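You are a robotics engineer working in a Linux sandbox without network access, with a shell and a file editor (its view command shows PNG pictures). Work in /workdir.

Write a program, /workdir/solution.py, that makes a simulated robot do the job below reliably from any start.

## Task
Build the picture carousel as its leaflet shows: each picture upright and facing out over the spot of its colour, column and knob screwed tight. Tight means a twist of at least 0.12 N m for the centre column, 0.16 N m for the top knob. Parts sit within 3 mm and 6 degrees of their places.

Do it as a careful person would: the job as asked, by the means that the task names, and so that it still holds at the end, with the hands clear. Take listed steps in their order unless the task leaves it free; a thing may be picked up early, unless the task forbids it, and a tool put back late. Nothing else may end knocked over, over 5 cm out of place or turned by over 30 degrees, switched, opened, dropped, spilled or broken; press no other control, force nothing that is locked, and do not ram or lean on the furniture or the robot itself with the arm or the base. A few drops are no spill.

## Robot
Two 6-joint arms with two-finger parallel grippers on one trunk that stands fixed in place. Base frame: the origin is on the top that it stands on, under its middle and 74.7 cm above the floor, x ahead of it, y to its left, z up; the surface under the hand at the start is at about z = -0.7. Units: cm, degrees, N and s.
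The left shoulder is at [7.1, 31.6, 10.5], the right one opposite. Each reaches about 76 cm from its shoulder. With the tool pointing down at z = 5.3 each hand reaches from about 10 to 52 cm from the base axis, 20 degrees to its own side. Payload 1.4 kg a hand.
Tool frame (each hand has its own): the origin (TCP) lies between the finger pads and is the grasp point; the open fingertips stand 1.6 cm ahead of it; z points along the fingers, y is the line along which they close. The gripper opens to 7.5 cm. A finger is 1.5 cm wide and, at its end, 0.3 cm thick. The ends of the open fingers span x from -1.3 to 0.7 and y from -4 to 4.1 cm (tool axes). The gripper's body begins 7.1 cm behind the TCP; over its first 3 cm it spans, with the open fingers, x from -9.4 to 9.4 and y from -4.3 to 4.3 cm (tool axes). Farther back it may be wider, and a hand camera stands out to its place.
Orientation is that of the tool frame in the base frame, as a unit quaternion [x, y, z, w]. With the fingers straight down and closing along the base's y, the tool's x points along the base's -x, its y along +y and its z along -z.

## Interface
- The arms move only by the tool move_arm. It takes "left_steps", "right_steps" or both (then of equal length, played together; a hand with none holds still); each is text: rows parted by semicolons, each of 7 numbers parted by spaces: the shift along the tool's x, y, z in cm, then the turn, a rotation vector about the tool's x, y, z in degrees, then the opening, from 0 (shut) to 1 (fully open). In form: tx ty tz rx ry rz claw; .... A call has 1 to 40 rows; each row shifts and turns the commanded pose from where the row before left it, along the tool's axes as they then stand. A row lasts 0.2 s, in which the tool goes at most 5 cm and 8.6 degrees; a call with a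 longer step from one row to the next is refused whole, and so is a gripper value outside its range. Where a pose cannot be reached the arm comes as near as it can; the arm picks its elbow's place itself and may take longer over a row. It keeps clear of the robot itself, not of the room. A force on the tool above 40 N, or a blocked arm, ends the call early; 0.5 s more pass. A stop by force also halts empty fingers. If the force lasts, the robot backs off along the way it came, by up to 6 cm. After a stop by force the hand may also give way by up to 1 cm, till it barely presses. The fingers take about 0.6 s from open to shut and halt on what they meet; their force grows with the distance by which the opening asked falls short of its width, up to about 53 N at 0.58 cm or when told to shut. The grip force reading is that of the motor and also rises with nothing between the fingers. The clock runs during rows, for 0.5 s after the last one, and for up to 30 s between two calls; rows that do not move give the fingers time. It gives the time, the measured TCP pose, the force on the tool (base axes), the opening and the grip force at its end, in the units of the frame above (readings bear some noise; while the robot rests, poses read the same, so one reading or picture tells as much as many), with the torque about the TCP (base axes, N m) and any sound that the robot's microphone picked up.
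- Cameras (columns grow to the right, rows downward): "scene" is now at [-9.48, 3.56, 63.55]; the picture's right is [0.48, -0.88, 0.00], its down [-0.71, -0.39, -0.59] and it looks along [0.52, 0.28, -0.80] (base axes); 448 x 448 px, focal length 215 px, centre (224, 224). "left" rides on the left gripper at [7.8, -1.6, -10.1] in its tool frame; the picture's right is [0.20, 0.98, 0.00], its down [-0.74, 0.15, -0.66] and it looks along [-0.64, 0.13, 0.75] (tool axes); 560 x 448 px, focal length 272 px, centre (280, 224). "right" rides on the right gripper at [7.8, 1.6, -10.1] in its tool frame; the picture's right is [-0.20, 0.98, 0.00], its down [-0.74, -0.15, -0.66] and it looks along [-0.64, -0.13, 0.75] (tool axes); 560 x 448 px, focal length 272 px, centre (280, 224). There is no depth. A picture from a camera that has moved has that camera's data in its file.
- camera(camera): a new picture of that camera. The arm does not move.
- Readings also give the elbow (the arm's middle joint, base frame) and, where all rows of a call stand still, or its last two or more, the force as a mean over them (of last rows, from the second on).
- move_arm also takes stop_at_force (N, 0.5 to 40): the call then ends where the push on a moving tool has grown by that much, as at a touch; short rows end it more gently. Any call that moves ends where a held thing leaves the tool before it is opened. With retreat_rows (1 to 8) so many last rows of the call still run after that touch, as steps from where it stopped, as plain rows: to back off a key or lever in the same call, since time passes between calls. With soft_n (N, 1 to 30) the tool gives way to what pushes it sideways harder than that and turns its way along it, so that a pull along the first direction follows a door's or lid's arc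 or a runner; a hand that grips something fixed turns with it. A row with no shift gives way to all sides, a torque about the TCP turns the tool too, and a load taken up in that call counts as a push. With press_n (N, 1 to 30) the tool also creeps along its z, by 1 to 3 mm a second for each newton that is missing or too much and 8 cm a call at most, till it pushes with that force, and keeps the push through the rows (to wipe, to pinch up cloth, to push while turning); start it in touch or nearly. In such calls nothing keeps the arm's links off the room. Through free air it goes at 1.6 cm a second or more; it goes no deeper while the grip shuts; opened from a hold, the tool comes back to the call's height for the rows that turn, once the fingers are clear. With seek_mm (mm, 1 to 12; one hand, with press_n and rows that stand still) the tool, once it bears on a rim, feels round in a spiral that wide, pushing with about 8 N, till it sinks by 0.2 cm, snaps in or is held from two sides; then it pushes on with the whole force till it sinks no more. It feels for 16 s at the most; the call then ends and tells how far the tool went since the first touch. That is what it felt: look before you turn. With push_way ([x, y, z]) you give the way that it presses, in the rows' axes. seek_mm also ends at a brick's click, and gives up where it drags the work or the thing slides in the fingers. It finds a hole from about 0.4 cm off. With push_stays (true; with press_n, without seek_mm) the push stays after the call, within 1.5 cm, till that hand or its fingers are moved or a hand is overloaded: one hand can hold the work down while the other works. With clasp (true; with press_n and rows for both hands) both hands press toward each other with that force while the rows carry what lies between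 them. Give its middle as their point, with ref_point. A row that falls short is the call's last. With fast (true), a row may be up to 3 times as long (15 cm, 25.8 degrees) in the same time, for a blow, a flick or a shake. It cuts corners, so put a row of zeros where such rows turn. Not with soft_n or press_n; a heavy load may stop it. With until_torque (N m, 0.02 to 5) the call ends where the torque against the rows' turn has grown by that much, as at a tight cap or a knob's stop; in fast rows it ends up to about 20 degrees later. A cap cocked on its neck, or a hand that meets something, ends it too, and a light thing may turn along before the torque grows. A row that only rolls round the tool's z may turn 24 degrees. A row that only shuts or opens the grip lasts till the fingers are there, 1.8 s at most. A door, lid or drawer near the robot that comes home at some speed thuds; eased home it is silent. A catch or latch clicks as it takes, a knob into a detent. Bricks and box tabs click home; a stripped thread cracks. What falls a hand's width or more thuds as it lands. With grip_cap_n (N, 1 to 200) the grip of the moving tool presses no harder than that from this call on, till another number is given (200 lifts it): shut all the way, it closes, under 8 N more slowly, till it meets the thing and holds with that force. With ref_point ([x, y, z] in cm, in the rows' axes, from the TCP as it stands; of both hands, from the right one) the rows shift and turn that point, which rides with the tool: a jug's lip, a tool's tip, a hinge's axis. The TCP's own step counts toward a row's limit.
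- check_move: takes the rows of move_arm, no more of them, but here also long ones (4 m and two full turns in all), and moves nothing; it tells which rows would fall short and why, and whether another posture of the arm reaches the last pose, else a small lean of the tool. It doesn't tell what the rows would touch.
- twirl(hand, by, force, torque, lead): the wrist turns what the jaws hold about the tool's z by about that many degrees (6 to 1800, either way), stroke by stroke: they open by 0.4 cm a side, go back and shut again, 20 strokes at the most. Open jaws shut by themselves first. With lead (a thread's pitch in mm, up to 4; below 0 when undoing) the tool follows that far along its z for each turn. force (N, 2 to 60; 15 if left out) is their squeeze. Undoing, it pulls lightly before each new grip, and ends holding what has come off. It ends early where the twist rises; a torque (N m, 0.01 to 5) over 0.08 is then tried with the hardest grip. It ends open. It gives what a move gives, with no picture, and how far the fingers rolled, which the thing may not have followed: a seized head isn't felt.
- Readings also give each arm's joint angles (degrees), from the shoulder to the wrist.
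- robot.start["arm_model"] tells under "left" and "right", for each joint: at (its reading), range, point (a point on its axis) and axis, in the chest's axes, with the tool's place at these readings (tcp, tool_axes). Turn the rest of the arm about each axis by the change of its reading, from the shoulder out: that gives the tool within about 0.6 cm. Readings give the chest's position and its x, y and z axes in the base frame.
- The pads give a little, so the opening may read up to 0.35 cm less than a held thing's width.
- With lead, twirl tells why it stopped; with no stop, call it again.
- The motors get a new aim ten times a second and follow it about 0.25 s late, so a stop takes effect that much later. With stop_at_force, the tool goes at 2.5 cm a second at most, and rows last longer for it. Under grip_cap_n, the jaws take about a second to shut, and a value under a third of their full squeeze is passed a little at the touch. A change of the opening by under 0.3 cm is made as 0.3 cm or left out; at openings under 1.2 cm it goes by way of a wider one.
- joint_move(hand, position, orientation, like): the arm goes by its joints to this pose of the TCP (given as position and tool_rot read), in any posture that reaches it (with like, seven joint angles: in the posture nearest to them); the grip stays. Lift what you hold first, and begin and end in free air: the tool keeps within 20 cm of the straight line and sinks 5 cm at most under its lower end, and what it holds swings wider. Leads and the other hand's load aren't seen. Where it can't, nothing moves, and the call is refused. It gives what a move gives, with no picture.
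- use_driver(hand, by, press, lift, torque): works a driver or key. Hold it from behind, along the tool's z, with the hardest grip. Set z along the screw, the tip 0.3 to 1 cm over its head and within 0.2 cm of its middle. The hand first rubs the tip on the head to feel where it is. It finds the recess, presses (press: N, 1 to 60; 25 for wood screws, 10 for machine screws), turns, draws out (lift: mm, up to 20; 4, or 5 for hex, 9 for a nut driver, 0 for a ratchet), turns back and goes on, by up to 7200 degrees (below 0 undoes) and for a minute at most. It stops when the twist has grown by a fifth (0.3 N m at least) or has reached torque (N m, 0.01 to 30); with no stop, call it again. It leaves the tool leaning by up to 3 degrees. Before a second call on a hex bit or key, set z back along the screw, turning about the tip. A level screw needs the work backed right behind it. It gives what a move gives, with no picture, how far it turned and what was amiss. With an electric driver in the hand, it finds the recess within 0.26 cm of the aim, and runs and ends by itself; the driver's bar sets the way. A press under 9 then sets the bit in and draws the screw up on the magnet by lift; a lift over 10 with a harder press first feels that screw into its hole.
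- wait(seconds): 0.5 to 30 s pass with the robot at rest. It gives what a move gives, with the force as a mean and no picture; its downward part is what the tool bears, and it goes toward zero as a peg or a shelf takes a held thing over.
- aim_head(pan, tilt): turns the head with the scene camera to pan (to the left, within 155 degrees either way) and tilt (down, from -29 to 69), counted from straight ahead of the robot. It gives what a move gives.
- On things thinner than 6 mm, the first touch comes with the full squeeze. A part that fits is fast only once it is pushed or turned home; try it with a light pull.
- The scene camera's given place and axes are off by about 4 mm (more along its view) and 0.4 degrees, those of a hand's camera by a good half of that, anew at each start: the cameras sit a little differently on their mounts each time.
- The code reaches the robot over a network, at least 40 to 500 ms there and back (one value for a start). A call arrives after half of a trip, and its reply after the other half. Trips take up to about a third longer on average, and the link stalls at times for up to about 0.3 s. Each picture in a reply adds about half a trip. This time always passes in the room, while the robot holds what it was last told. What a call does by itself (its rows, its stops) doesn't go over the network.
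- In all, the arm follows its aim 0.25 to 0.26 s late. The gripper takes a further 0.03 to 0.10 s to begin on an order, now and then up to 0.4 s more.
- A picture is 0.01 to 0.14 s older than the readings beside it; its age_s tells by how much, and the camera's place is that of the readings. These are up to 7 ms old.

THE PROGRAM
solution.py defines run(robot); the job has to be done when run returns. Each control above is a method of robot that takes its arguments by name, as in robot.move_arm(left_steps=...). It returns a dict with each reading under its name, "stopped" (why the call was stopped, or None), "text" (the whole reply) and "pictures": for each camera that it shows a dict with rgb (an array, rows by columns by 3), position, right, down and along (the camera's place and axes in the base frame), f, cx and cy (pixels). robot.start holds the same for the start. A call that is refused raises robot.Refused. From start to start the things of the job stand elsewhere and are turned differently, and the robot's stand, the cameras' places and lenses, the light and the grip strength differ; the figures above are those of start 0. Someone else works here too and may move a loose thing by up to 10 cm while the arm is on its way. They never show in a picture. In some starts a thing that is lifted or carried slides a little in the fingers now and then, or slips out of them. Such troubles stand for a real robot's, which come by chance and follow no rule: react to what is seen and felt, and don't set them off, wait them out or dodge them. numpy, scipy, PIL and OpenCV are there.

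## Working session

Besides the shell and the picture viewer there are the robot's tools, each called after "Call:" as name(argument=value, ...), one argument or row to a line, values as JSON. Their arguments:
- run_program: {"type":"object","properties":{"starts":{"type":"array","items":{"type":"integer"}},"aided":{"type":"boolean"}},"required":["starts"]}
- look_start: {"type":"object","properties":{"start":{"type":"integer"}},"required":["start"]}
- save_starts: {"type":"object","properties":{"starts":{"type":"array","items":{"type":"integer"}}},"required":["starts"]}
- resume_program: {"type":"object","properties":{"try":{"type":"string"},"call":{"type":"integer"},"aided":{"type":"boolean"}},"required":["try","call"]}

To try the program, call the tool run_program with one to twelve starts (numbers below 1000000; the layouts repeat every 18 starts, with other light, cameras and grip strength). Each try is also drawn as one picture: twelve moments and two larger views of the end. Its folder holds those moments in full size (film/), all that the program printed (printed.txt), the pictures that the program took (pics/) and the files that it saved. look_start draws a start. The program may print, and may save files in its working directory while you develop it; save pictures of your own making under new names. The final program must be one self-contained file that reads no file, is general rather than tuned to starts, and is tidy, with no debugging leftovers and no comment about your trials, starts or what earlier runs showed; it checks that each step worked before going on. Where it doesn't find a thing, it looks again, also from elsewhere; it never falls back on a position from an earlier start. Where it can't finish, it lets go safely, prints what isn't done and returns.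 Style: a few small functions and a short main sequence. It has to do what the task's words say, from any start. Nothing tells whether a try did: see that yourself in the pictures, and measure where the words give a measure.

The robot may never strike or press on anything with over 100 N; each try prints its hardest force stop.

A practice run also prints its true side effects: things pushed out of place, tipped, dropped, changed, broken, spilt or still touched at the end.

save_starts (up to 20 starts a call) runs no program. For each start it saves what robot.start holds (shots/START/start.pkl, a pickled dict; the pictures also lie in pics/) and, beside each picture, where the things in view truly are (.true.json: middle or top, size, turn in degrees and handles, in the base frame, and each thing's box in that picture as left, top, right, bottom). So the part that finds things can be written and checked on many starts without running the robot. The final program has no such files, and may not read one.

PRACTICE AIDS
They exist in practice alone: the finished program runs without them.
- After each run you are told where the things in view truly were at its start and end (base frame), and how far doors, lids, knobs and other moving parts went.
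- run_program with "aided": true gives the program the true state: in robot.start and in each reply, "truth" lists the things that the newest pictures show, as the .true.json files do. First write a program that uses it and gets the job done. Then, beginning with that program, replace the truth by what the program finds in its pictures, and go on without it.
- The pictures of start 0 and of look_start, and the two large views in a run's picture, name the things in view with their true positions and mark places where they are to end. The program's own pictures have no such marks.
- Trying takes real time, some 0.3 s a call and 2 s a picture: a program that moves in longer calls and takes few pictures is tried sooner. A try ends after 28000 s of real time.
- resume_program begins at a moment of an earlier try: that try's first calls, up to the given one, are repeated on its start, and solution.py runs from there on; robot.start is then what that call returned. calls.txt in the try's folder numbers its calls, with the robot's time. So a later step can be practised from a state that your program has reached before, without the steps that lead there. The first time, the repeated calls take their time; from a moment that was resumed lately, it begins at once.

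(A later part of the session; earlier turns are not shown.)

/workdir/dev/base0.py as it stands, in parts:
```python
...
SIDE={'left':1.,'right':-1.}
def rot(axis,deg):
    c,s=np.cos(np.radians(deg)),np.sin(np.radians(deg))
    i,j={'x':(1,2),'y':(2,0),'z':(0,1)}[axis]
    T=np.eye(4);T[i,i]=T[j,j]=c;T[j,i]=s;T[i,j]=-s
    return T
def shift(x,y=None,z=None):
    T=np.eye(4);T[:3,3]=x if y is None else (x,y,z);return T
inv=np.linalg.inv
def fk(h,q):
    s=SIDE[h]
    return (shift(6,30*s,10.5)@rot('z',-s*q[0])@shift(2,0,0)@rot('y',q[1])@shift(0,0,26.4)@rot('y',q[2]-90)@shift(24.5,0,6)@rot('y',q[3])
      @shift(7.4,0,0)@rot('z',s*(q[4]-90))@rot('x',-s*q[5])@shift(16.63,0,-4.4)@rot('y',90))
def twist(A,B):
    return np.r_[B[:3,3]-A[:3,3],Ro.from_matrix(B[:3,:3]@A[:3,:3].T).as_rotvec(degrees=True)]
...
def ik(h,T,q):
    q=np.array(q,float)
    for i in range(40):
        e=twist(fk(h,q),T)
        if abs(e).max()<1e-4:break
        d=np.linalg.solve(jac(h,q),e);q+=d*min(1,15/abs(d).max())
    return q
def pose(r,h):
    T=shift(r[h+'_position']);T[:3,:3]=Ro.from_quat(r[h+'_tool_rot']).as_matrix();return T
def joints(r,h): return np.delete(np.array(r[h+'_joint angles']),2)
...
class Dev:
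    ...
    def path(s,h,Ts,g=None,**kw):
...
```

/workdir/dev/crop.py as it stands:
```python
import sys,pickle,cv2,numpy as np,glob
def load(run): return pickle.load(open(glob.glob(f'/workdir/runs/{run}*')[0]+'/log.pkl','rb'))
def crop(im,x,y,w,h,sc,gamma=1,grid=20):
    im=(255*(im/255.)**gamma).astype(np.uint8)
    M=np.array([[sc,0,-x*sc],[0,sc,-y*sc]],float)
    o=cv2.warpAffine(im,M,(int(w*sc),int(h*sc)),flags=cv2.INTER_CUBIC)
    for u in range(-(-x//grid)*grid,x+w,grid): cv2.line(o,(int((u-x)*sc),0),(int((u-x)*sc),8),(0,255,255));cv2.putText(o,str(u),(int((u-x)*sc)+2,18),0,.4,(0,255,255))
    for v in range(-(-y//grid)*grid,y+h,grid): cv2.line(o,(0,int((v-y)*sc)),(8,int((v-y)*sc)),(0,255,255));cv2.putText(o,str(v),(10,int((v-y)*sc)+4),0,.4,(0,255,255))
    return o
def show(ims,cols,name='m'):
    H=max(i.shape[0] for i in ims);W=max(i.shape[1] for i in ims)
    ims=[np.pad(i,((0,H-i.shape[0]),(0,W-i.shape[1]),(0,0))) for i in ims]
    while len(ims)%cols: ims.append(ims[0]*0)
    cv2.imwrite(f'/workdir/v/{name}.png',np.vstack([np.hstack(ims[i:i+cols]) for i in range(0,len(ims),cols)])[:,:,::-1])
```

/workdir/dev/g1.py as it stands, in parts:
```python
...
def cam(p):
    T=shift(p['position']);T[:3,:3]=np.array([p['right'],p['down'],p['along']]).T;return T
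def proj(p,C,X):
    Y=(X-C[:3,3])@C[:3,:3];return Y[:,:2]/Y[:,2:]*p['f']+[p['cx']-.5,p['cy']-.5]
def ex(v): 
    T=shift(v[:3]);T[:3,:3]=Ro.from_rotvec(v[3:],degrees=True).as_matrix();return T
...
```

```bash
cd /workdir/dev; cat > vis0.py <<'E'
from g1 import *
def ngon(n,r,phase=0,c=(0,0)):
    a=np.radians(phase+np.arange(n)*360/n);return np.c_[np.cos(a),np.sin(a)]*r+c
def app(T,X): return X@T[:3,:3].T+T[:3,3]
def outline(poly,z,n):
    P=[];D=[]
    for a,b in zip(poly,np.roll(poly,-1,0)):
        for t in (np.arange(n)+(.5 if n==1 else 1))/(n+(n>1)): P.append([*(a+(b-a)*t),z]);D.append([*(b-a)/np.linalg.norm(b-a),0])
    return np.c_[P,D]
G0=dict(R=8.314,rs=6.62,tri=1.0,rp=6.6,sp=.5,hub=1.4,hh=1.8,st=.3,sh=3.1)
def tt(g=G0):
    o=[outline(ngon(6,g['R']),0,14)]
    for k in range(6):
        o+=[outline(ngon(3,g['tri'],180+60*k,ngon(6,g['rs'])[k]),0,2),outline(ngon(10,g['sp']/np.cos(np.pi/10),0,ngon(6,g['rp'],30)[k]),0,1)]
    o+=[outline(ngon(24,g['hub']),g['hh'],1),outline(ngon(8,g['st']),g['sh'],1)]
    return np.vstack(o)
def grads(rgb):
    im=cv2.GaussianBlur(rgb.astype(np.float32),(0,0),.6)
    return cv2.Scharr(im,-1,1,0)/32,cv2.Scharr(im,-1,0,1)/32
def samp(im,uv): return cv2.remap(im,uv.astype(np.float32),None,cv2.INTER_LINEAR)
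def normals(p,C,T,S):
    X=app(T,S[:,:3]);u=proj(p,C,X);t=proj(p,C,X+.01*S[:,3:]@T[:3,:3].T)-u;t/=np.linalg.norm(t,axis=1)[:,None]
    return u,np.c_[-t[:,1],t[:,0]]
def mask(p):
    m=np.ones((448,560),np.uint8);P=np.array([(203,163),(210,190),(175,360),(275,365),(290,335),(330,335),(342,205),(362,190),(470,310),(520,400),(520,448),(10,448),(20,300),(165,195)])
    if p['cam']=='right':P[:,0]=559-P[:,0]
    cv2.fillPoly(m,[P],0);return m
def search(g,u,n,k,sig):
    t=np.arange(-k-1,k+1.1,.5);uv=u[:,None]+n[:,None]*t[None,:,None]
    gx,gy=samp(g[0],uv),samp(g[1],uv)
    a=np.linalg.norm(gx*n[:,None,:1]+gy*n[:,None,1:],axis=2);b=np.linalg.norm(gy*n[:,None,:1]-gx*n[:,None,1:],axis=2)
    c=a[:,2:-2];pk=(c>=a[:,1:-3])&(c>a[:,3:-1])&(c>1.5*b[:,2:-2])
    sc=pk*c/(c+6)*np.exp(-.5*(t[2:-2]/sig)**2);j=sc.argmax(1)+2;i=np.arange(len(u))
    l,m,r=a[i,j-2],a[i,j],a[i,j+2]
    return t[j]+np.clip(.5*(l-r)/np.minimum(l-2*m+r,-1e-3),-.6,.6),(sc.max(1)>0)*m*m/(m*m+16)
def coarse(p,C,T,S,g):
    m=mask(p);u,n=normals(p,C,T,S);maps=[]
    for a in np.arange(8)*np.pi/8:
        x=np.linalg.norm(g[0]*np.cos(a)+g[1]*np.sin(a),axis=2);y=np.linalg.norm(g[1]*np.cos(a)-g[0]*np.sin(a),axis=2)
        x=np.maximum(x-1.5*y,0);maps.append(cv2.GaussianBlur(cv2.dilate((x/(x+5)*m).astype(np.float32),np.ones((5,5))),(0,0),1.5))
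    maps=np.array(maps);best=(0,None);d=np.arange(-3,3.01,.25);O=np.array([(x,y,0) for x in d for y in d])
    for yaw in range(-14,15,2):
      for dz in (-.8,0,.8):
        T1=T@rot('z',yaw)@shift(0,0,dz);u,n=normals(p,C,T1,S);b=np.round(np.arctan2(n[:,1],n[:,0])/np.pi*8).astype(int)%8
        uv=proj(p,C,(app(T1,S[:,:3])[None]+O[:,None]).reshape(-1,3)).reshape(len(O),-1,2).round().astype(int)
        sc=maps[b[None],uv[...,1].clip(0,447),uv[...,0].clip(0,559)].mean(1)
        if sc.max()>best[0]:best=(sc.max(),shift(O[sc.argmax()])@T1)
    return best
def fitcam(p,C,T,S,g,ks=(6,4,3,2,2)):
    m=mask(p)
    for k in ks:
        u,n=normals(p,C,T,S);d,w=search(g,u,n,k,k*.7);w=w*(samp(m,u[None])[0]>0);tg=u+n*d[:,None]
        f=lambda v:((proj(p,C@ex(v),app(T,S[:,:3]))-tg)*n).sum(1)*w
        r=least_squares(f,np.zeros(6),loss='cauchy',f_scale=k/5);C=C@ex(r.x)
    return C,tg,n,w,r.fun
def draw(p,C,T,S,sc=1.5):
    im=crop(p['rgb'],0,0,560,448,sc,.7,1000)
    for u in proj(p,C,app(T,S[:,:3])): cv2.circle(im,tuple((u*sc*16).round().astype(int).tolist()),16,(0,255,255),-1,cv2.LINE_AA,4)
    return im
if __name__=='__main__':
  res={}
  for run in ['008_start14','008_start32','008_start10']:
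    l,s=load(run);t=[t for p in s for t in p['truth'] if t['name']=='turntable'][0]
    T=shift(*t['centre'][:2],t['foot_top_z'][0]+1.4)@rot('z',t['yaw']);S=tt();ims=[];res[run]=[]
    for i,p in enumerate(s):
        if p['tag']!='cal':continue
        g=grads(p['rgb']);C=cam(p);sc,T1=coarse(p,C,T,S[:-32],g);C=T@inv(T1)@C
        C,tg,n,w,e=fitcam(p,C,T,S[:-32],g);Tt=pose(p['r'],p['cam'])
        if i%4==0:print(run,i,p['cam'],round(sc,2),((w>.3)&(abs(e)<.7)).sum(),np.median(abs(e[w>.3])).round(2),twist(Tt,C@inv(cam(p))@Tt),joints(p['r'],p['cam']))
        res[run].append((i,C,T,((w>.3)&(abs(e)<.7)).sum()))
        if i%10==0:ims.append(draw(p,C,T,S,1.1))
  pickle.dump(res,open('cal.pkl','wb'));show(ims,3)
E
time python3 vis0.py
```

```text
008_start14 8 left 0.59 129 0.35 [ 0.37  1.02 -1.18  2.59  1.2   0.18] [ 56.4  18.7  91.   67.4  73.7 -58.4]
008_start14 12 left 0.55 140 0.22 [ 0.57  0.8  -1.32  2.71  0.7  -0.26] [53.3 14.7 98.7 64.4 81.2 66.2]
008_start14 16 left 0.46 50 0.59 [ 1.72  2.74 -0.24  3.5   3.4   0.11] [ 76.6  -6.7 122.   41.5  97.1 -45.9]
008_start14 20 left 0.56 134 0.18 [ 0.58  0.91 -1.24  2.87  0.8   0.08] [ 59.3   2.9 102.4  64.3  89.8  28.3]
008_start14 24 left 0.69 163 0.23 [ 0.84  1.13 -1.3   3.02 -0.51  0.12] [ 83.6   4.1  97.5  70.7 108.7 -46.3]
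008_start14 28 left 0.66 144 0.21 [ 0.8   1.04 -1.11  2.79  0.55  0.31] [ 68.8  27.8  79.6  74.8 103.1 -16. ]
008_start14 32 left 0.65 161 0.19 [ 0.46  1.1  -1.24  2.75  0.76  0.03] [ 66.1   5.7  90.6  75.9  88.1 -36.6]
008_start14 44 right 0.66 130 0.18 [-1.07  1.38 -0.05  3.49 -3.2   0.07] [ 63.5  12.   85.3  75.5  87.6 -41.4]
008_start14 48 right 0.65 137 0.17 [-1.23  1.42 -0.19  3.75 -2.67  0.27] [ 69.    8.2  97.2  70.3  87.7 -50.9]
008_start14 52 right 0.74 150 0.24 [-1.09  1.28  0.24  3.28 -2.92  0.17] [ 62.4  -6.  111.7  55.3  83.  -19.4]
008_start14 56 right 0.66 143 0.27 [-1.19  1.6  -0.35  3.26 -2.72  0.26] [ 65.7  22.8  83.5  71.5 100.   29.7]
008_start14 60 right 0.71 147 0.19 [-1.03  1.21  0.33  3.08 -3.87  0.52] [ 52.9  -9.9 118.9  52.3  82.4  60.2]
008_start14 64 right 0.67 148 0.15 [-0.55  1.04 -0.31  2.53 -4.46  0.34] [42.9 19.  92.3 68.4 74.  39.5]
008_start14 68 right 0.68 139 0.25 [-0.99  1.14  0.45  2.54 -3.97  0.46] [ 50.2  -2.7 120.3  39.8  81.   57.2]
008_start32 8 left 0.65 124 0.33 [ 0.62  1.26 -0.17  2.52  0.56  0.52] [ 56.4  18.6  92.1  66.4  73.7 -58. ]
008_start32 12 left 0.6 147 0.25 [ 0.6   0.84 -0.36  3.02  0.37 -0.05] [53.2 14.7 99.4 63.6 81.1 66.2]
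008_start32 16 left 0.64 141 0.22 [ 0.65  1.41 -0.72  2.71 -0.09  0.48] [ 76.9  -6.6 122.7  40.8  97.3 -45.4]
008_start32 20 left 0.68 132 0.18 [ 0.46  1.1  -0.33  2.82  0.36  0.36] [ 59.3   2.7 103.3  63.3  89.9  28.2]
008_start32 24 left 0.72 162 0.29 [ 0.63  1.24 -0.44  2.6  -0.74  0.23] [ 83.2   4.   98.2  70.  108.6 -46.6]
008_start32 28 left 0.64 134 0.26 [ 0.44  0.92 -0.27  3.09 -0.31 -0.02] [64.5 12.8 88.5 74.4 95.3 44.4]
008_start32 32 left 0.59 122 0.28 [ 0.51  1.19 -0.26  2.46  0.43 -0.03] [ 65.6  12.5 100.   67.   86.2 -60.1]
008_start32 44 right 0.65 145 0.22 [-0.53  1.45  0.03  3.1  -3.4   0.41] [ 57.8   9.   94.2  68.   90.6 -15.9]
008_start32 48 right 0.6 135 0.19 [-0.96  1.56 -0.05  3.38 -2.46  0.09] [ 72.2  10.3  98.6  62.3 103.3   2.7]
008_start32 52 right 0.6 129 0.17 [-0.57  1.62  0.23  3.24 -3.21 -0.09] [ 61.    1.3 110.9  55.3  75.6 -56. ]
008_start32 56 right 0.67 141 0.2 [-0.5   0.45  0.18  2.45 -4.29  0.02] [ 42.9  -7.7 122.7  41.3  70.   47. ]
008_start32 60 right 0.67 145 0.22 [-1.54  1.55  0.75  3.94 -2.13 -0.05] [ 74.9 -14.  118.7  52.  105.1 -82.7]
008_start32 64 right 0.74 156 0.19 [-0.77  0.67  0.3   3.05 -3.89  0.08] [ 51.  -15.  116.5  53.9  82.7  56.5]
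008_start32 68 right 0.67 130 0.25 [-0.87  1.96  0.17  3.44 -3.19 -0.06] [ 63.    7.7  89.2  81.9  84.1 -89.8]
008_start10 8 left 0.63 128 0.25 [ 0.08 -0.35 -0.48 -0.87 -4.09 -2.23] [ 19.9   3.8 110.3  64.6  73.8 -58.9]
008_start10 12 left 0.74 141 0.21 [-0.33 -0.43 -0.61 -0.74 -3.62 -2.41] [ 24.6  -4.9 111.2  73.8  89.8  12.6]
008_start10 16 left 0.78 146 0.21 [-0.34 -0.94 -0.35 -1.65 -2.22 -1.93] [ 50.  -13.4 124.   66.  102.5 -56.7]
008_start10 20 left 0.76 154 0.18 [-0.3   0.07 -0.76  0.24 -4.52 -2.5 ] [ 2.8  5.2 95.1 83.5 74.4  6.2]
008_start10 24 left 0.81 154 0.19 [-0.48 -0.84 -0.29 -1.41 -2.22 -1.97] [ 48.4 -14.5 114.2  74.3 108.7 -38.4]
008_start10 28 left 0.75 167 0.15 [-0.16 -0.81 -0.36 -1.76 -2.39 -1.95] [ 40.1  -6.9 113.7  73.5 101.9 -77.2]
008_start10 32 left 0.69 138 0.24 [-0.21 -0.49 -0.61 -1.24 -2.53 -1.97] [ 35.7   9.6 105.4  68.4 102.9 -13.7]
008_start10 44 right 0.68 147 0.15 [ 0.12 -0.03 -1.15 -1.08 -2.22  2.4 ] [ 65.6  45.2  46.7  70.6  83.3 -19. ]
008_start10 48 right 0.67 138 0.16 [-0.11  0.06 -0.85 -1.2  -2.07  2.34] [ 72.1  28.3  71.2  53.7 101.8 -91.4]
008_start10 52 right 0.67 146 0.2 [-0.31 -0.06 -1.06 -1.49 -2.5   2.35] [58.4 40.6 62.  51.8 83.  63. ]
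008_start10 56 right 0.74 151 0.22 [-0.13 -0.12 -1.04 -1.24 -2.52  2.18] [58.  33.7 63.3 61.6 75.4 58.1]
008_start10 60 right 0.71 142 0.18 [-0.41 -0.05 -1.18 -1.41 -2.52  2.37] [56.  31.3 73.6 50.5 71.2 66. ]
008_start10 64 right 0.61 127 0.17 [-0.01  0.18 -1.02 -1.22 -2.09  2.41] [ 75.5  50.9  40.7  70.1 101.2 -74.7]
008_start10 68 right 0.7 144 0.23 [-0.35  0.11 -1.06 -1.54 -2.02  2.76] [64.5 51.1 35.6 82.8 93.8 81.3]
real	0m47.960s
user	1m32.101s
sys	0m1.459s
```

View /workdir/v/m.png

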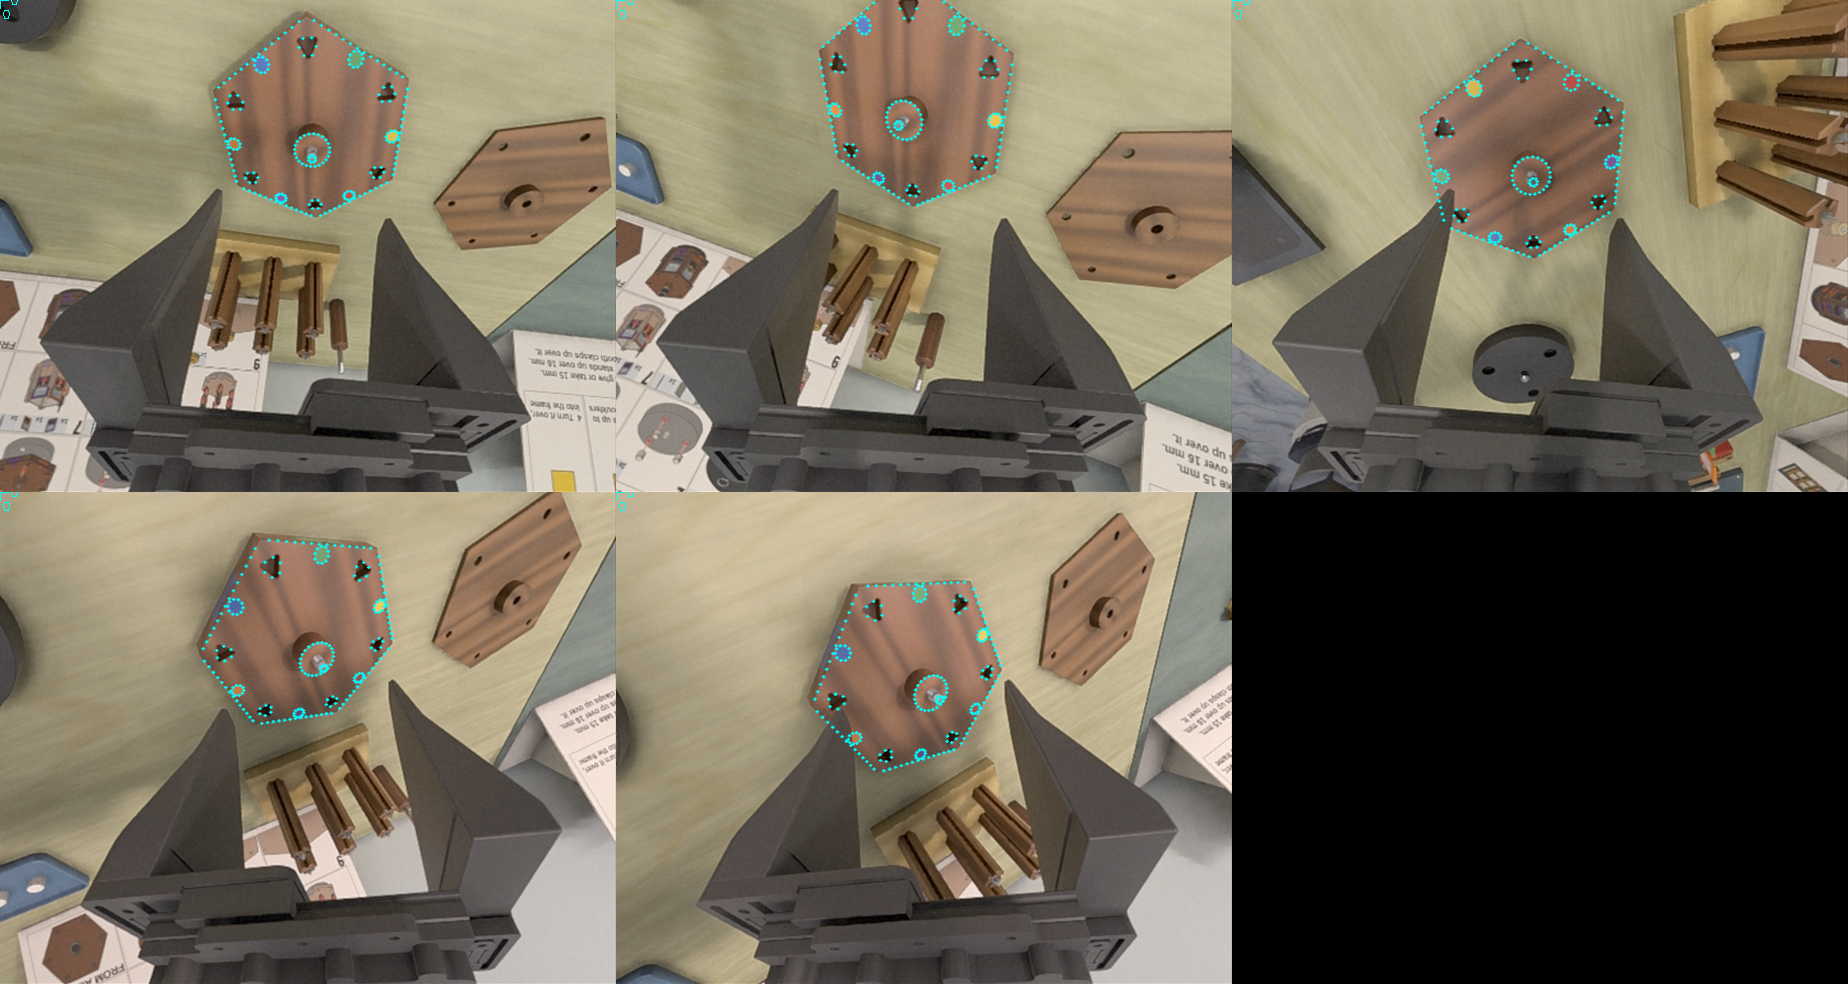

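```bash
cd /workdir/dev; export OMP_NUM_THREADS=1 OPENBLAS_NUM_THREADS=1; cat > cal1.py <<'E'
from vis0 import *
res=pickle.load(open('cal.pkl','rb'))
def frames(h,q):
    s=SIDE[h];F=[];T=np.eye(4)
    for pre,ax,sg,a in [((6,30*s,10.5),'z',-s,q[0]),((2,0,0),'y',1,q[1]),((0,0,26.4),'y',1,q[2]-90),((24.5,0,6),'y',1,q[3]),((7.4,0,0),'z',s,q[4]-90),((0,0,0),'x',-s,q[5])]:
        T=T@shift(*pre)@rot(ax,sg*a);F.append((T,sg*T[:3,'xyz'.index(ax)]))
    return F
def grav(h,q):
    F=frames(h,q);M=[(1,1.4,(0,0,13)),(2,1.0,(12,0,5)),(3,.45,(5,0,2)),(4,.4,(1,0,0)),(5,.7,(6,0,-4))]
    return np.array([sum(np.cross(app(F[k][0],np.array(c))-F[j][0][:3,3],[0,0,-m*.0981])@F[j][1] for k,m,c in M if k>=j) for j in range(6)])
MOUNT={'left':ex([7.785,-1.565,-10.08,-34.40,-27.93,74.70]),'right':ex([7.875,1.667,-10.0,-29.58,-36.23,96.79])}
def getq(p):
    h=p['cam'];return ik(h,cam(p)@inv(MOUNT[h]),joints(p['r'],h))
def fastfit(D,h,use,S,verbose=True):
    names=dict(off=(6,3),sag=(6,[1e-6,.3,.3,1,1,1]),mount=(6,[.5,.5,.5,1,1,1]),obj=(6,[.05,.05,.1,.01,.01,.3]),base=(6,[.5,.5,.5,2,2,2]),lens=(4,[.03,.03,3,3]),back=(6,.5),gb=(6,.5),gain=(6,.02))
    idx={};n=0;sig=[]
    for k in use: idx[k]=slice(n,n+names[k][0]);n+=names[k][0];sig+=list(np.ones(names[k][0])*names[k][1])
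    sig=np.array(sig)
    def get(x,k): return x[idx[k]] if k in idx else np.zeros(names[k][0])
    def camx(x,d): return ex(get(x,'base'))@fk(h,d['q']+get(x,'off')+get(x,'sag')*d['tau']+get(x,'back')*d['dir']+get(x,'gb')*np.tanh(d['tau']/.05)+get(x,'gain')*(d['q']-[50,10,90,60,90,0]))@MOUNT[h]@ex(get(x,'mount'))
    def one(x,d,nu=np.zeros(6)):
        L=get(x,'lens');u=proj(d['p'],camx(x,d)@ex(nu),app(d['T']@ex(get(x,'obj')),S[:,:3]));c=np.array([279.5,223.5]);r2=((u-c)**2).sum(1)[:,None]/272**2
        u=c+(u-c)*(1+L[0]+L[1]*r2)+L[2:]
        return ((u-d['tg'])*d['n']).sum(1)*d['w']
    r=least_squares(lambda x:np.concatenate([one(x,d) for d in D]+[x/sig*.5]),np.zeros(n),x_scale=sig,method='lm')
    print('  ',use,'rms',np.sqrt(np.sum(r.fun**2)/sum((d['w']**2).sum() for d in D)).round(3))
    if verbose:
        for k in use:print('      ',k,np.round(get(r.x,k),3).tolist())
    return r.x,one
def data(run,h):
    l,s=load(run);D=[];S=tt()[:-32]
    for i,C,T,cnt in res[run]:
        p=s[i]
        if p['cam']!=h or cnt<100:continue
        C,tg,n,w,e=fitcam(p,C,T,S,grads(p['rgb']),(2,));q=getq(p)
        cmd=[c for hh,c,r in l if r['time']==p['r']['time']][0]
        D.append(dict(i=i,p=p,C=C,T=T,tg=tg,n=n,w=w*(abs(e)<.7),q=q,tau=grav(h,q),dir=np.clip((ik(h,cmd,q)-q)/.5,-1,1),e=e*(abs(e)<.7)))
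    return D,S
if __name__=='__main__':
  for run in res:
    for h in SIDE:
        D,S=data(run,h);print(run,h,len(D),'free rms',np.sqrt(sum((d['e']**2).sum() for d in D)/sum((d['w']**2).sum() for d in D)).round(3))
        fastfit(D,h,['off','mount','obj'],S,0)
        fastfit(D,h,['off','mount','obj','sag'],S)
        fastfit(D,h,['off','mount','obj','sag','base'],S,0)
        fastfit(D,h,['off','mount','obj','sag','lens'],S,0)
        fastfit(D,h,['off','mount','obj','sag','gain'],S,0)
        fastfit(D,h,['off','mount','obj','sag','back','gb','lens'],S)
E
time python3 cal1.py
```

```text
008_start14 left 24 free rms 0.291
   ['off', 'mount', 'obj'] rms 1.096
   ['off', 'mount', 'obj', 'sag'] rms 1.031
       off [-1.754, 0.511, -0.01, 3.075, 0.126, -0.169]
       mount [-0.255, -0.088, 0.37, -0.07, 0.089, 0.38]
       obj [-0.159, -0.159, 1.177, -0.054, -0.031, 1.409]
       sag [0.0, -0.042, -0.127, 0.478, -0.875, 5.326]
   ['off', 'mount', 'obj', 'sag', 'base'] rms 1.008
   ['off', 'mount', 'obj', 'sag', 'lens'] rms 1.001
   ['off', 'mount', 'obj', 'sag', 'gain'] rms 1.001
   ['off', 'mount', 'obj', 'sag', 'back', 'gb', 'lens'] rms 0.588
       off [-1.658, 0.195, 0.941, 2.669, 0.27, -0.214]
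       mount [-0.209, -0.255, 0.596, 0.628, -0.247, 0.037]
       obj [-0.258, -0.216, 0.834, -0.064, -0.032, 1.491]
       sag [0.0, -0.008, -0.232, 0.643, 0.904, -0.658]
       back [-0.257, -0.103, -0.029, -0.069, -0.098, -0.051]
       gb [0.0, 0.005, 0.026, 0.069, -0.045, 0.042]
       lens [-0.01, 0.014, -1.445, -2.59]
008_start14 right 28 free rms 0.283
   ['off', 'mount', 'obj'] rms 0.91
   ['off', 'mount', 'obj', 'sag'] rms 0.877
       off [2.096, -0.061, 2.757, -5.27, -0.04, -0.598]
       mount [0.231, 0.071, -0.35, -0.024, -0.194, -0.533]
       obj [-0.826, 0.582, 0.143, -0.131, 0.091, 2.48]
       sag [0.0, -0.009, -0.381, 0.717, 0.148, -1.599]
   ['off', 'mount', 'obj', 'sag', 'base'] rms 0.783
   ['off', 'mount', 'obj', 'sag', 'lens'] rms 0.85
   ['off', 'mount', 'obj', 'sag', 'gain'] rms 0.848
   ['off', 'mount', 'obj', 'sag', 'back', 'gb', 'lens'] rms 0.642
       off [2.124, 0.206, 2.308, -5.128, 0.035, -0.235]
       mount [0.195, 0.035, -0.227, 0.326, -0.457, -0.667]
       obj [-0.861, 0.591, 0.163, -0.133, 0.068, 2.295]
       sag [0.0, -0.007, -0.357, 0.545, -0.006, -0.353]
       back [-0.195, -0.018, -0.017, -0.024, -0.033, 0.005]
       gb [0.0, 0.006, 0.064, 0.018, 0.044, -0.062]
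       lens [-0.006, 0.006, -1.891, -2.989]
008_start32 left 28 free rms 0.325
   ['off', 'mount', 'obj'] rms 0.967
   ['off', 'mount', 'obj', 'sag'] rms 0.901
       off [-1.816, 0.307, 1.045, 2.746, 0.219, -0.314]
       mount [-0.209, 0.099, -0.208, -0.306, 0.14, 0.414]
       obj [-0.254, -0.197, 0.76, -0.093, -0.047, 1.158]
       sag [0.0, -0.038, -0.265, 0.965, 0.193, 3.667]
   ['off', 'mount', 'obj', 'sag', 'base'] rms 0.863
   ['off', 'mount', 'obj', 'sag', 'lens'] rms 0.881
   ['off', 'mount', 'obj', 'sag', 'gain'] rms 0.881
   ['off', 'mount', 'obj', 'sag', 'back', 'gb', 'lens'] rms 0.591
       off [-1.73, -0.46, 1.666, 2.667, 0.299, -0.32]
       mount [-0.255, 0.119, -0.13, 0.309, -0.051, 0.29]
       obj [-0.417, -0.286, 0.772, -0.08, -0.037, 1.216]
       sag [0.0, 0.03, -0.316, 0.903, 1.366, -1.761]
       back [-0.232, -0.101, -0.043, -0.074, -0.115, -0.074]
       gb [0.0, -0.013, 0.047, 0.059, -0.102, 0.103]
       lens [-0.007, 0.013, -1.622, -2.528]
008_start32 right 28 free rms 0.297
   ['off', 'mount', 'obj'] rms 0.904
   ['off', 'mount', 'obj', 'sag'] rms 0.869
       off [2.101, -0.42, 2.613, -5.116, 0.048, -0.596]
       mount [-0.173, 0.443, -0.285, -0.092, -0.318, -0.151]
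       obj [-0.691, 0.497, 0.357, -0.144, 0.083, 2.263]
       sag [0.0, 0.024, -0.33, 0.371, -0.493, -0.049]
   ['off', 'mount', 'obj', 'sag', 'base'] rms 0.768
   ['off', 'mount', 'obj', 'sag', 'lens'] rms 0.843
   ['off', 'mount', 'obj', 'sag', 'gain'] rms 0.844
   ['off', 'mount', 'obj', 'sag', 'back', 'gb', 'lens'] rms 0.646
       off [2.138, -0.085, 2.129, -4.847, 0.063, -0.34]
       mount [-0.23, 0.351, -0.059, 0.181, -0.628, -0.316]
       obj [-0.719, 0.505, 0.438, -0.143, 0.072, 2.137]
       sag [0.0, -0.003, -0.313, 0.204, -0.529, -0.584]
       back [-0.191, -0.004, -0.012, -0.033, -0.059, -0.068]
       gb [0.0, -0.002, 0.058, 0.004, 0.044, -0.01]
       lens [-0.011, 0.005, -2.346, -2.837]
008_start10 left 28 free rms 0.287
   ['off', 'mount', 'obj'] rms 0.757
   ['off', 'mount', 'obj', 'sag'] rms 0.682
       off [1.144, -0.014, 0.846, -3.433, 0.084, -2.714]
       mount [0.206, -0.36, -0.014, -0.146, -0.24, -0.021]
       obj [1.04, -0.684, 0.08, -0.069, 0.058, -1.653]
       sag [0.0, -0.011, -0.122, 1.019, 0.853, 1.905]
   ['off', 'mount', 'obj', 'sag', 'base'] rms 0.624
   ['off', 'mount', 'obj', 'sag', 'lens'] rms 0.677
   ['off', 'mount', 'obj', 'sag', 'gain'] rms 0.659
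   ['off', 'mount', 'obj', 'sag', 'back', 'gb', 'lens'] rms 0.573
       off [1.19, -0.285, -0.55, -3.313, 0.159, -2.524]
       mount [0.167, -0.294, 0.016, 0.633, -0.217, 0.012]
       obj [0.995, -0.663, 0.247, -0.058, 0.058, -1.478]
       sag [0.0, 0.009, 0.145, 0.781, 1.248, 0.052]
       back [-0.176, -0.027, -0.035, -0.07, -0.093, -0.068]
       gb [0.0, -0.008, -0.015, -0.01, -0.021, -0.037]
       lens [-0.003, 0.012, -0.129, -3.176]
008_start10 right 28 free rms 0.299
   ['off', 'mount', 'obj'] rms 1.35
   ['off', 'mount', 'obj', 'sag'] rms 1.322
       off [0.325, 0.397, 6.108, -2.894, 0.88, -1.773]
       mount [-0.01, -0.221, -0.204, -0.525, 0.122, -0.168]
       obj [-0.056, -0.034, -0.331, 0.139, 0.161, -0.773]
       sag [0.0, -0.019, -0.588, 0.612, 0.278, 1.333]
   ['off', 'mount', 'obj', 'sag', 'base'] rms 1.245
   ['off', 'mount', 'obj', 'sag', 'lens'] rms 1.314
   ['off', 'mount', 'obj', 'sag', 'gain'] rms 1.301
   ['off', 'mount', 'obj', 'sag', 'back', 'gb', 'lens'] rms 0.706
       off [0.239, -0.695, 2.095, -1.345, 0.665, -2.233]
       mount [0.057, -0.045, -0.037, -0.153, -0.245, -0.612]
       obj [-0.102, -0.127, 0.531, 0.123, 0.161, -0.075]
       sag [0.0, 0.057, -0.099, 0.208, 0.97, 0.044]
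       back [-0.184, -0.117, -0.02, -0.012, -0.055, -0.051]
       gb [0.0, -0.019, 0.058, 0.051, -0.108, 0.044]
       lens [-0.011, -0.001, -1.727, -0.652]
real	0m23.491s
user	0m22.748s
sys	0m0.602s
```

```bash
cd /workdir/dev; export OMP_NUM_THREADS=1 OPENBLAS_NUM_THREADS=1; cat > cal2.py <<'E'
from cal1 import *
def lg(T): return np.r_[T[:3,3],Ro.from_matrix(T[:3,:3]).as_rotvec(degrees=True)]
if not os.path.exists('cal2.pkl'):
    out={}
    for run in res:
        for h in SIDE:
            D,S=data(run,h)
            for d in D:
                f=lambda v:((proj(d['p'],d['C']@ex(v),app(d['T'],S[:,:3]))-d['tg'])*d['n']).sum(1)*d['w']
                J=np.array([(f(e*1e-3)-f(e*0))/1e-3 for e in np.eye(6)]).T
                cov=inv(J.T@J)*.6**2+np.diag([.02]*3+[.04]*3)**2;d['W']=np.linalg.cholesky(inv(cov)).T;del d['p']
            out[run,h]=D
    pickle.dump(out,open('cal2.pkl','wb'))
A=pickle.load(open('cal2.pkl','rb'))
N=dict(off=[3]*6,sag=[1e-6,.3,.3,1,1,1],mount=[.3,.3,.3,.3,.3,.3],back=[.3]*6,gb=[.3]*6,gain=[.02]*6,sin=[1]*6,cos=[1]*6,obj=[.03,.03,.1,.01,.01,.3])
for j in range(7):N['t%d'%j]=[1]*3;N['r%d'%j]=[2]*3
def fit(D,h,use,v=0):
    idx={};n=0;sig=[]
    for k in use: idx[k]=slice(n,n+len(N[k]));n+=len(N[k]);sig+=N[k]
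    sig=np.array(sig);s=SIDE[h]
    def f(x):
        g=lambda k:x[idx[k]] if k in idx else np.zeros(len(N[k]));E=[ex(np.r_[g('t%d'%j),g('r%d'%j)]) for j in range(7)];o=[];M=MOUNT[h]@ex(g('mount'));O=D[0]['T']@ex(g('obj'))@inv(D[0]['T'])
        for d in D:
            q=d['q']+g('off')+g('sag')*d['tau']+g('back')*d['dir']+g('gb')*np.tanh(d['tau']/.05)+g('gain')*(d['q']-[50,10,90,60,90,0])+g('sin')*np.sin(np.radians(d['q']))+g('cos')*np.cos(np.radians(d['q']));T=np.eye(4)
            for j,(pre,ax,sg,a) in enumerate([((6,30*s,10.5),'z',-s,q[0]),((2,0,0),'y',1,q[1]),((0,0,26.4),'y',1,q[2]-90),((24.5,0,6),'y',1,q[3]),((7.4,0,0),'z',s,q[4]-90),((0,0,0),'x',-s,q[5])]):
                T=T@shift(*pre)@E[j]@rot(ax,sg*a)
            o.append(d['W']@lg(inv(O@d['C'])@T@shift(16.63,0,-4.4)@rot('y',90)@E[6]@M))
        return np.r_[np.concatenate(o),x/sig]
    r=least_squares(f,np.zeros(n),x_scale=sig,method='lm',max_nfev=4*n)
    if v:
        for k in use:print('      ',k,np.round(r.x[idx[k]],2).tolist())
    return (r.fun**2).sum()/len(D)/6
b=['off','mount','obj','sag','back']
for (run,h),D in A.items():
    print(run,h,round(fit(D,h,b),2),{'+'.join(k):round(float(fit(D,h,b+k)),2) for k in [['gb'],['gain'],['sin','cos'],['t0'],['r0'],['t2','t3','t4'],['r2'],['r4'],['r5'],['t6','r6']]})
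    print(fit(D,h,b+['t0','r0','gb'],1))
E
time python3 cal2.py
```

```text
008_start14 left 2.53 {'gb': 2.42, 'gain': 2.07, 'sin+cos': 1.96, 't0': 1.87, 'r0': 1.99, 't2+t3+t4': 2.11, 'r2': 2.42, 'r4': 2.28, 'r5': 2.53, 't6+r6': 2.49}
       off [-0.14, 0.25, -0.38, 2.96, 0.23, -0.14]
       mount [-0.18, -0.25, 0.35, -0.06, -0.03, 0.03]
       obj [-0.0, -0.0, 0.01, -0.0, 0.0, 0.05]
       sag [0.0, 0.06, 0.03, 0.45, 1.12, 0.19]
       back [-0.25, -0.07, -0.02, -0.05, -0.08, -0.06]
       t0 [0.99, -0.01, -1.0]
       r0 [-0.35, -0.77, 0.06]
       gb [0.0, 0.0, -0.0, 0.07, -0.06, 0.02]
1.3058303216686193
008_start14 right 5.98 {'gb': 5.95, 'gain': 4.55, 'sin+cos': 4.36, 't0': 3.36, 'r0': 3.71, 't2+t3+t4': 4.52, 'r2': 5.52, 'r4': 5.24, 'r5': 5.87, 't6+r6': 5.95}
       off [0.11, 0.14, -0.41, -4.66, 0.22, -0.26]
       mount [0.11, 0.09, -0.35, -0.03, -0.05, -0.08]
       obj [-0.0, 0.0, 0.0, -0.0, -0.0, 0.08]
       sag [0.0, 0.05, 0.09, 0.21, 0.21, -0.36]
       back [-0.24, -0.02, -0.02, -0.03, -0.06, -0.07]
       t0 [-1.84, -0.17, -0.33]
       r0 [-0.19, -0.95, 0.05]
       gb [0.0, 0.0, -0.0, 0.02, 0.06, 0.01]
1.2944787792506116
008_start32 left 2.93 {'gb': 2.75, 'gain': 2.58, 'sin+cos': 2.5, 't0': 2.25, 'r0': 1.98, 't2+t3+t4': 2.54, 'r2': 2.83, 'r4': 2.67, 'r5': 2.93, 't6+r6': 2.92}
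       off [-0.17, 0.35, 0.2, 2.8, 0.19, -0.0]
       mount [-0.19, 0.12, -0.3, -0.27, 0.18, 0.21]
       obj [-0.0, -0.0, 0.01, -0.0, 0.0, 0.04]
       sag [0.0, 0.05, -0.07, 0.54, 1.49, 0.76]
       back [-0.24, -0.07, -0.01, -0.05, -0.11, -0.09]
       t0 [0.96, -0.0, -0.84]
       r0 [-0.39, -0.97, 0.08]
       gb [0.0, 0.0, 0.0, 0.08, -0.09, -0.02]
1.3247303680242908
008_start32 right 5.8 {'gb': 5.79, 'gain': 4.81, 'sin+cos': 4.53, 't0': 3.76, 'r0': 3.48, 't2+t3+t4': 4.59, 'r2': 5.31, 'r4': 5.11, 'r5': 5.71, 't6+r6': 5.76}
       off [0.17, 0.27, -1.12, -4.42, 0.15, -0.12]
       mount [-0.35, 0.36, -0.16, 0.02, -0.05, 0.06]
       obj [-0.0, 0.0, 0.0, -0.0, -0.0, 0.08]
       sag [0.0, 0.05, 0.19, -0.02, -0.01, -1.05]
       back [-0.22, -0.02, -0.03, -0.05, -0.07, -0.07]
       t0 [-1.78, -0.17, -0.46]
       r0 [-0.17, -1.21, 0.08]
       gb [0.0, 0.0, -0.01, 0.03, 0.03, 0.11]
1.1921159054204795
008_start10 left 5.23 {'gb': 5.17, 'gain': 4.17, 'sin+cos': 4.06, 't0': 1.91, 'r0': 4.56, 't2+t3+t4': 4.46, 'r2': 5.23, 'r4': 4.95, 'r5': 5.23, 't6+r6': 5.2}
       off [-0.21, 0.23, -1.52, -2.79, 0.06, -2.63]
       mount [0.09, -0.25, -0.09, -0.11, -0.02, -0.0]
       obj [0.0, -0.0, 0.01, 0.0, 0.0, -0.04]
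       sag [0.0, 0.05, 0.21, 0.71, 0.92, 0.06]
       back [-0.21, -0.02, -0.04, -0.08, -0.1, -0.1]
       t0 [-1.5, -0.21, -0.56]
       r0 [0.24, -0.73, 0.09]
       gb [0.0, 0.0, -0.02, -0.03, -0.01, 0.05]
1.1538145671261628
008_start10 right 4.42 {'gb': 4.38, 'gain': 4.29, 'sin+cos': 4.11, 't0': 4.19, 'r0': 1.33, 't2+t3+t4': 4.11, 'r2': 4.0, 'r4': 4.41, 'r5': 4.39, 't6+r6': 4.41}
       off [0.32, -0.75, 1.7, -1.04, 0.33, -2.25]
       mount [0.07, 0.01, -0.19, -0.04, -0.12, -0.15]
       obj [-0.0, -0.0, 0.01, -0.0, 0.0, -0.01]
       sag [0.0, 0.08, -0.07, 0.37, 0.78, 0.45]
       back [-0.19, -0.09, 0.0, -0.01, -0.05, -0.05]
       t0 [0.18, 0.1, -0.73]
       r0 [-0.23, -1.4, 0.14]
       gb [0.0, -0.01, 0.02, -0.01, -0.03, 0.03]
1.2188109244402197
real	0m54.203s
user	0m53.534s
sys	0m0.453s
```

```bash
cd /workdir/dev; export OMP_NUM_THREADS=1; cat > g3.py <<'E'
from cal1 import *
seen={}
for run in ['004','008_start14','008_start10']:
    l,s=load(run)
    for p in s:
        for t in p['truth'] or []:
            if t['name'] not in seen: seen[t['name']]=1;print(run,t)
# best views of post tops, column
cands={'post':[],'col':[]}
for run in res:
    l,s=load(run);tr={(t['name'],tuple(t['centre'])):t for p in s for t in p['truth'] if 'centre' in t}
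    for i,C,T,cnt in res[run]:
        p=s[i];m=mask(p)
        for (n,c),t in tr.items():
            k={'grooved post':'post','centre column':'col'}.get(n)
            if not k:continue
            X=np.array([c,c,c],float)+[[0,0,-5],[0,0,0],[0,0,5.2]];u=proj(p,C,X)
            if (u>5).all() and (u<[555,443]).all() and samp(m,u[None]).all():cands[k].append((np.linalg.norm(X[2]-C[:3,3]),run,i,u,p))
ims=[]
for k in cands:
    used=set()
    for d,run,i,u,p in sorted(cands[k],key=lambda x:x[0]):
        if (run,i) in used:continue
        used.add((run,i));c=(u[0]+u[2])/2 if k=='col' else (u[1]+u[2])/2;print(k,d,run,i)
        ims.append(crop(p['rgb'],int(c[0]-75),int(c[1]-75),150,150,4,.7))
        if len(used)==3:break
show(ims,3)
E
python3 g3.py
```

```text
004 {'name': 'carousel foot', 'centre': [24.4, 12.1, 0.8], 'size': [12.0, 12.0, 3.0], 'yaw': 128.0, 'tilt': 0, 'foot_top_z': [-0.7, 2.3]}
004 {'name': 'turntable', 'centre': [25.5, 34.0, 1.6], 'size': [16.6, 14.4, 4.5], 'yaw': -18.0, 'tilt': 0, 'foot_top_z': [-0.7, 3.8]}
004 {'name': 'grooved post', 'centre': [46.2, 37.8, 5.1], 'size': [1.9, 2.2, 10.4], 'yaw': -63.0, 'tilt': 0, 'foot_top_z': [-0.1, 10.3]}
004 {'name': 'small red picture', 'centre': [30.3, -10.6, 4.0], 'size': [5.6, 0.3, 8.6], 'yaw': -93.0, 'tilt': 0, 'foot_top_z': [-0.3, 8.3]}
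004 {'name': 'small yellow picture', 'centre': [24.6, -1.4, 4.0], 'size': [5.6, 0.3, 8.6], 'yaw': -93.0, 'tilt': 0, 'foot_top_z': [-0.3, 8.3]}
004 {'name': 'small green picture', 'centre': [37.0, -2.2, 4.0], 'size': [5.6, 0.3, 8.6], 'yaw': -93.0, 'tilt': 0, 'foot_top_z': [-0.3, 8.3]}
004 {'name': 'small blue picture', 'centre': [24.1, -10.2, 4.0], 'size': [5.6, 0.3, 8.6], 'yaw': -93.0, 'tilt': 0, 'foot_top_z': [-0.3, 8.3]}
004 {'name': 'small orange picture', 'centre': [36.5, -10.9, 4.0], 'size': [5.6, 0.3, 8.6], 'yaw': -93.0, 'tilt': 0, 'foot_top_z': [-0.3, 8.3]}
004 {'name': 'small purple picture', 'centre': [30.8, -1.8, 4.0], 'size': [5.6, 0.3, 8.6], 'yaw': -93.0, 'tilt': 0, 'foot_top_z': [-0.3, 8.3]}
004 {'name': 'carousel roof', 'centre': [23.9, 55.6, 0.2], 'size': [16.6, 14.4, 1.8], 'yaw': -70.0, 'tilt': 0, 'foot_top_z': [-0.7, 1.1]}
004 {'name': 'brass collar', 'centre': [45.0, -2.3, 0.2], 'size': [2.2, 2.2, 0.9], 'yaw': 91.0, 'tilt': 0, 'foot_top_z': [-0.3, 0.6]}
004 {'name': 'nylon glide', 'centre': [44.8, 8.7, 0.3], 'size': [1.4, 1.4, 1.1], 'yaw': 91.0, 'tilt': 0, 'foot_top_z': [-0.3, 0.8]}
post 20.619254514149247 008_start10 23
post 22.447410544585733 008_start10 29
post 24.305846107528236 008_start10 41
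col 35.768524006836834 008_start32 20
col 38.509512957962 008_start32 45
col 39.28768918284377 008_start32 57
```

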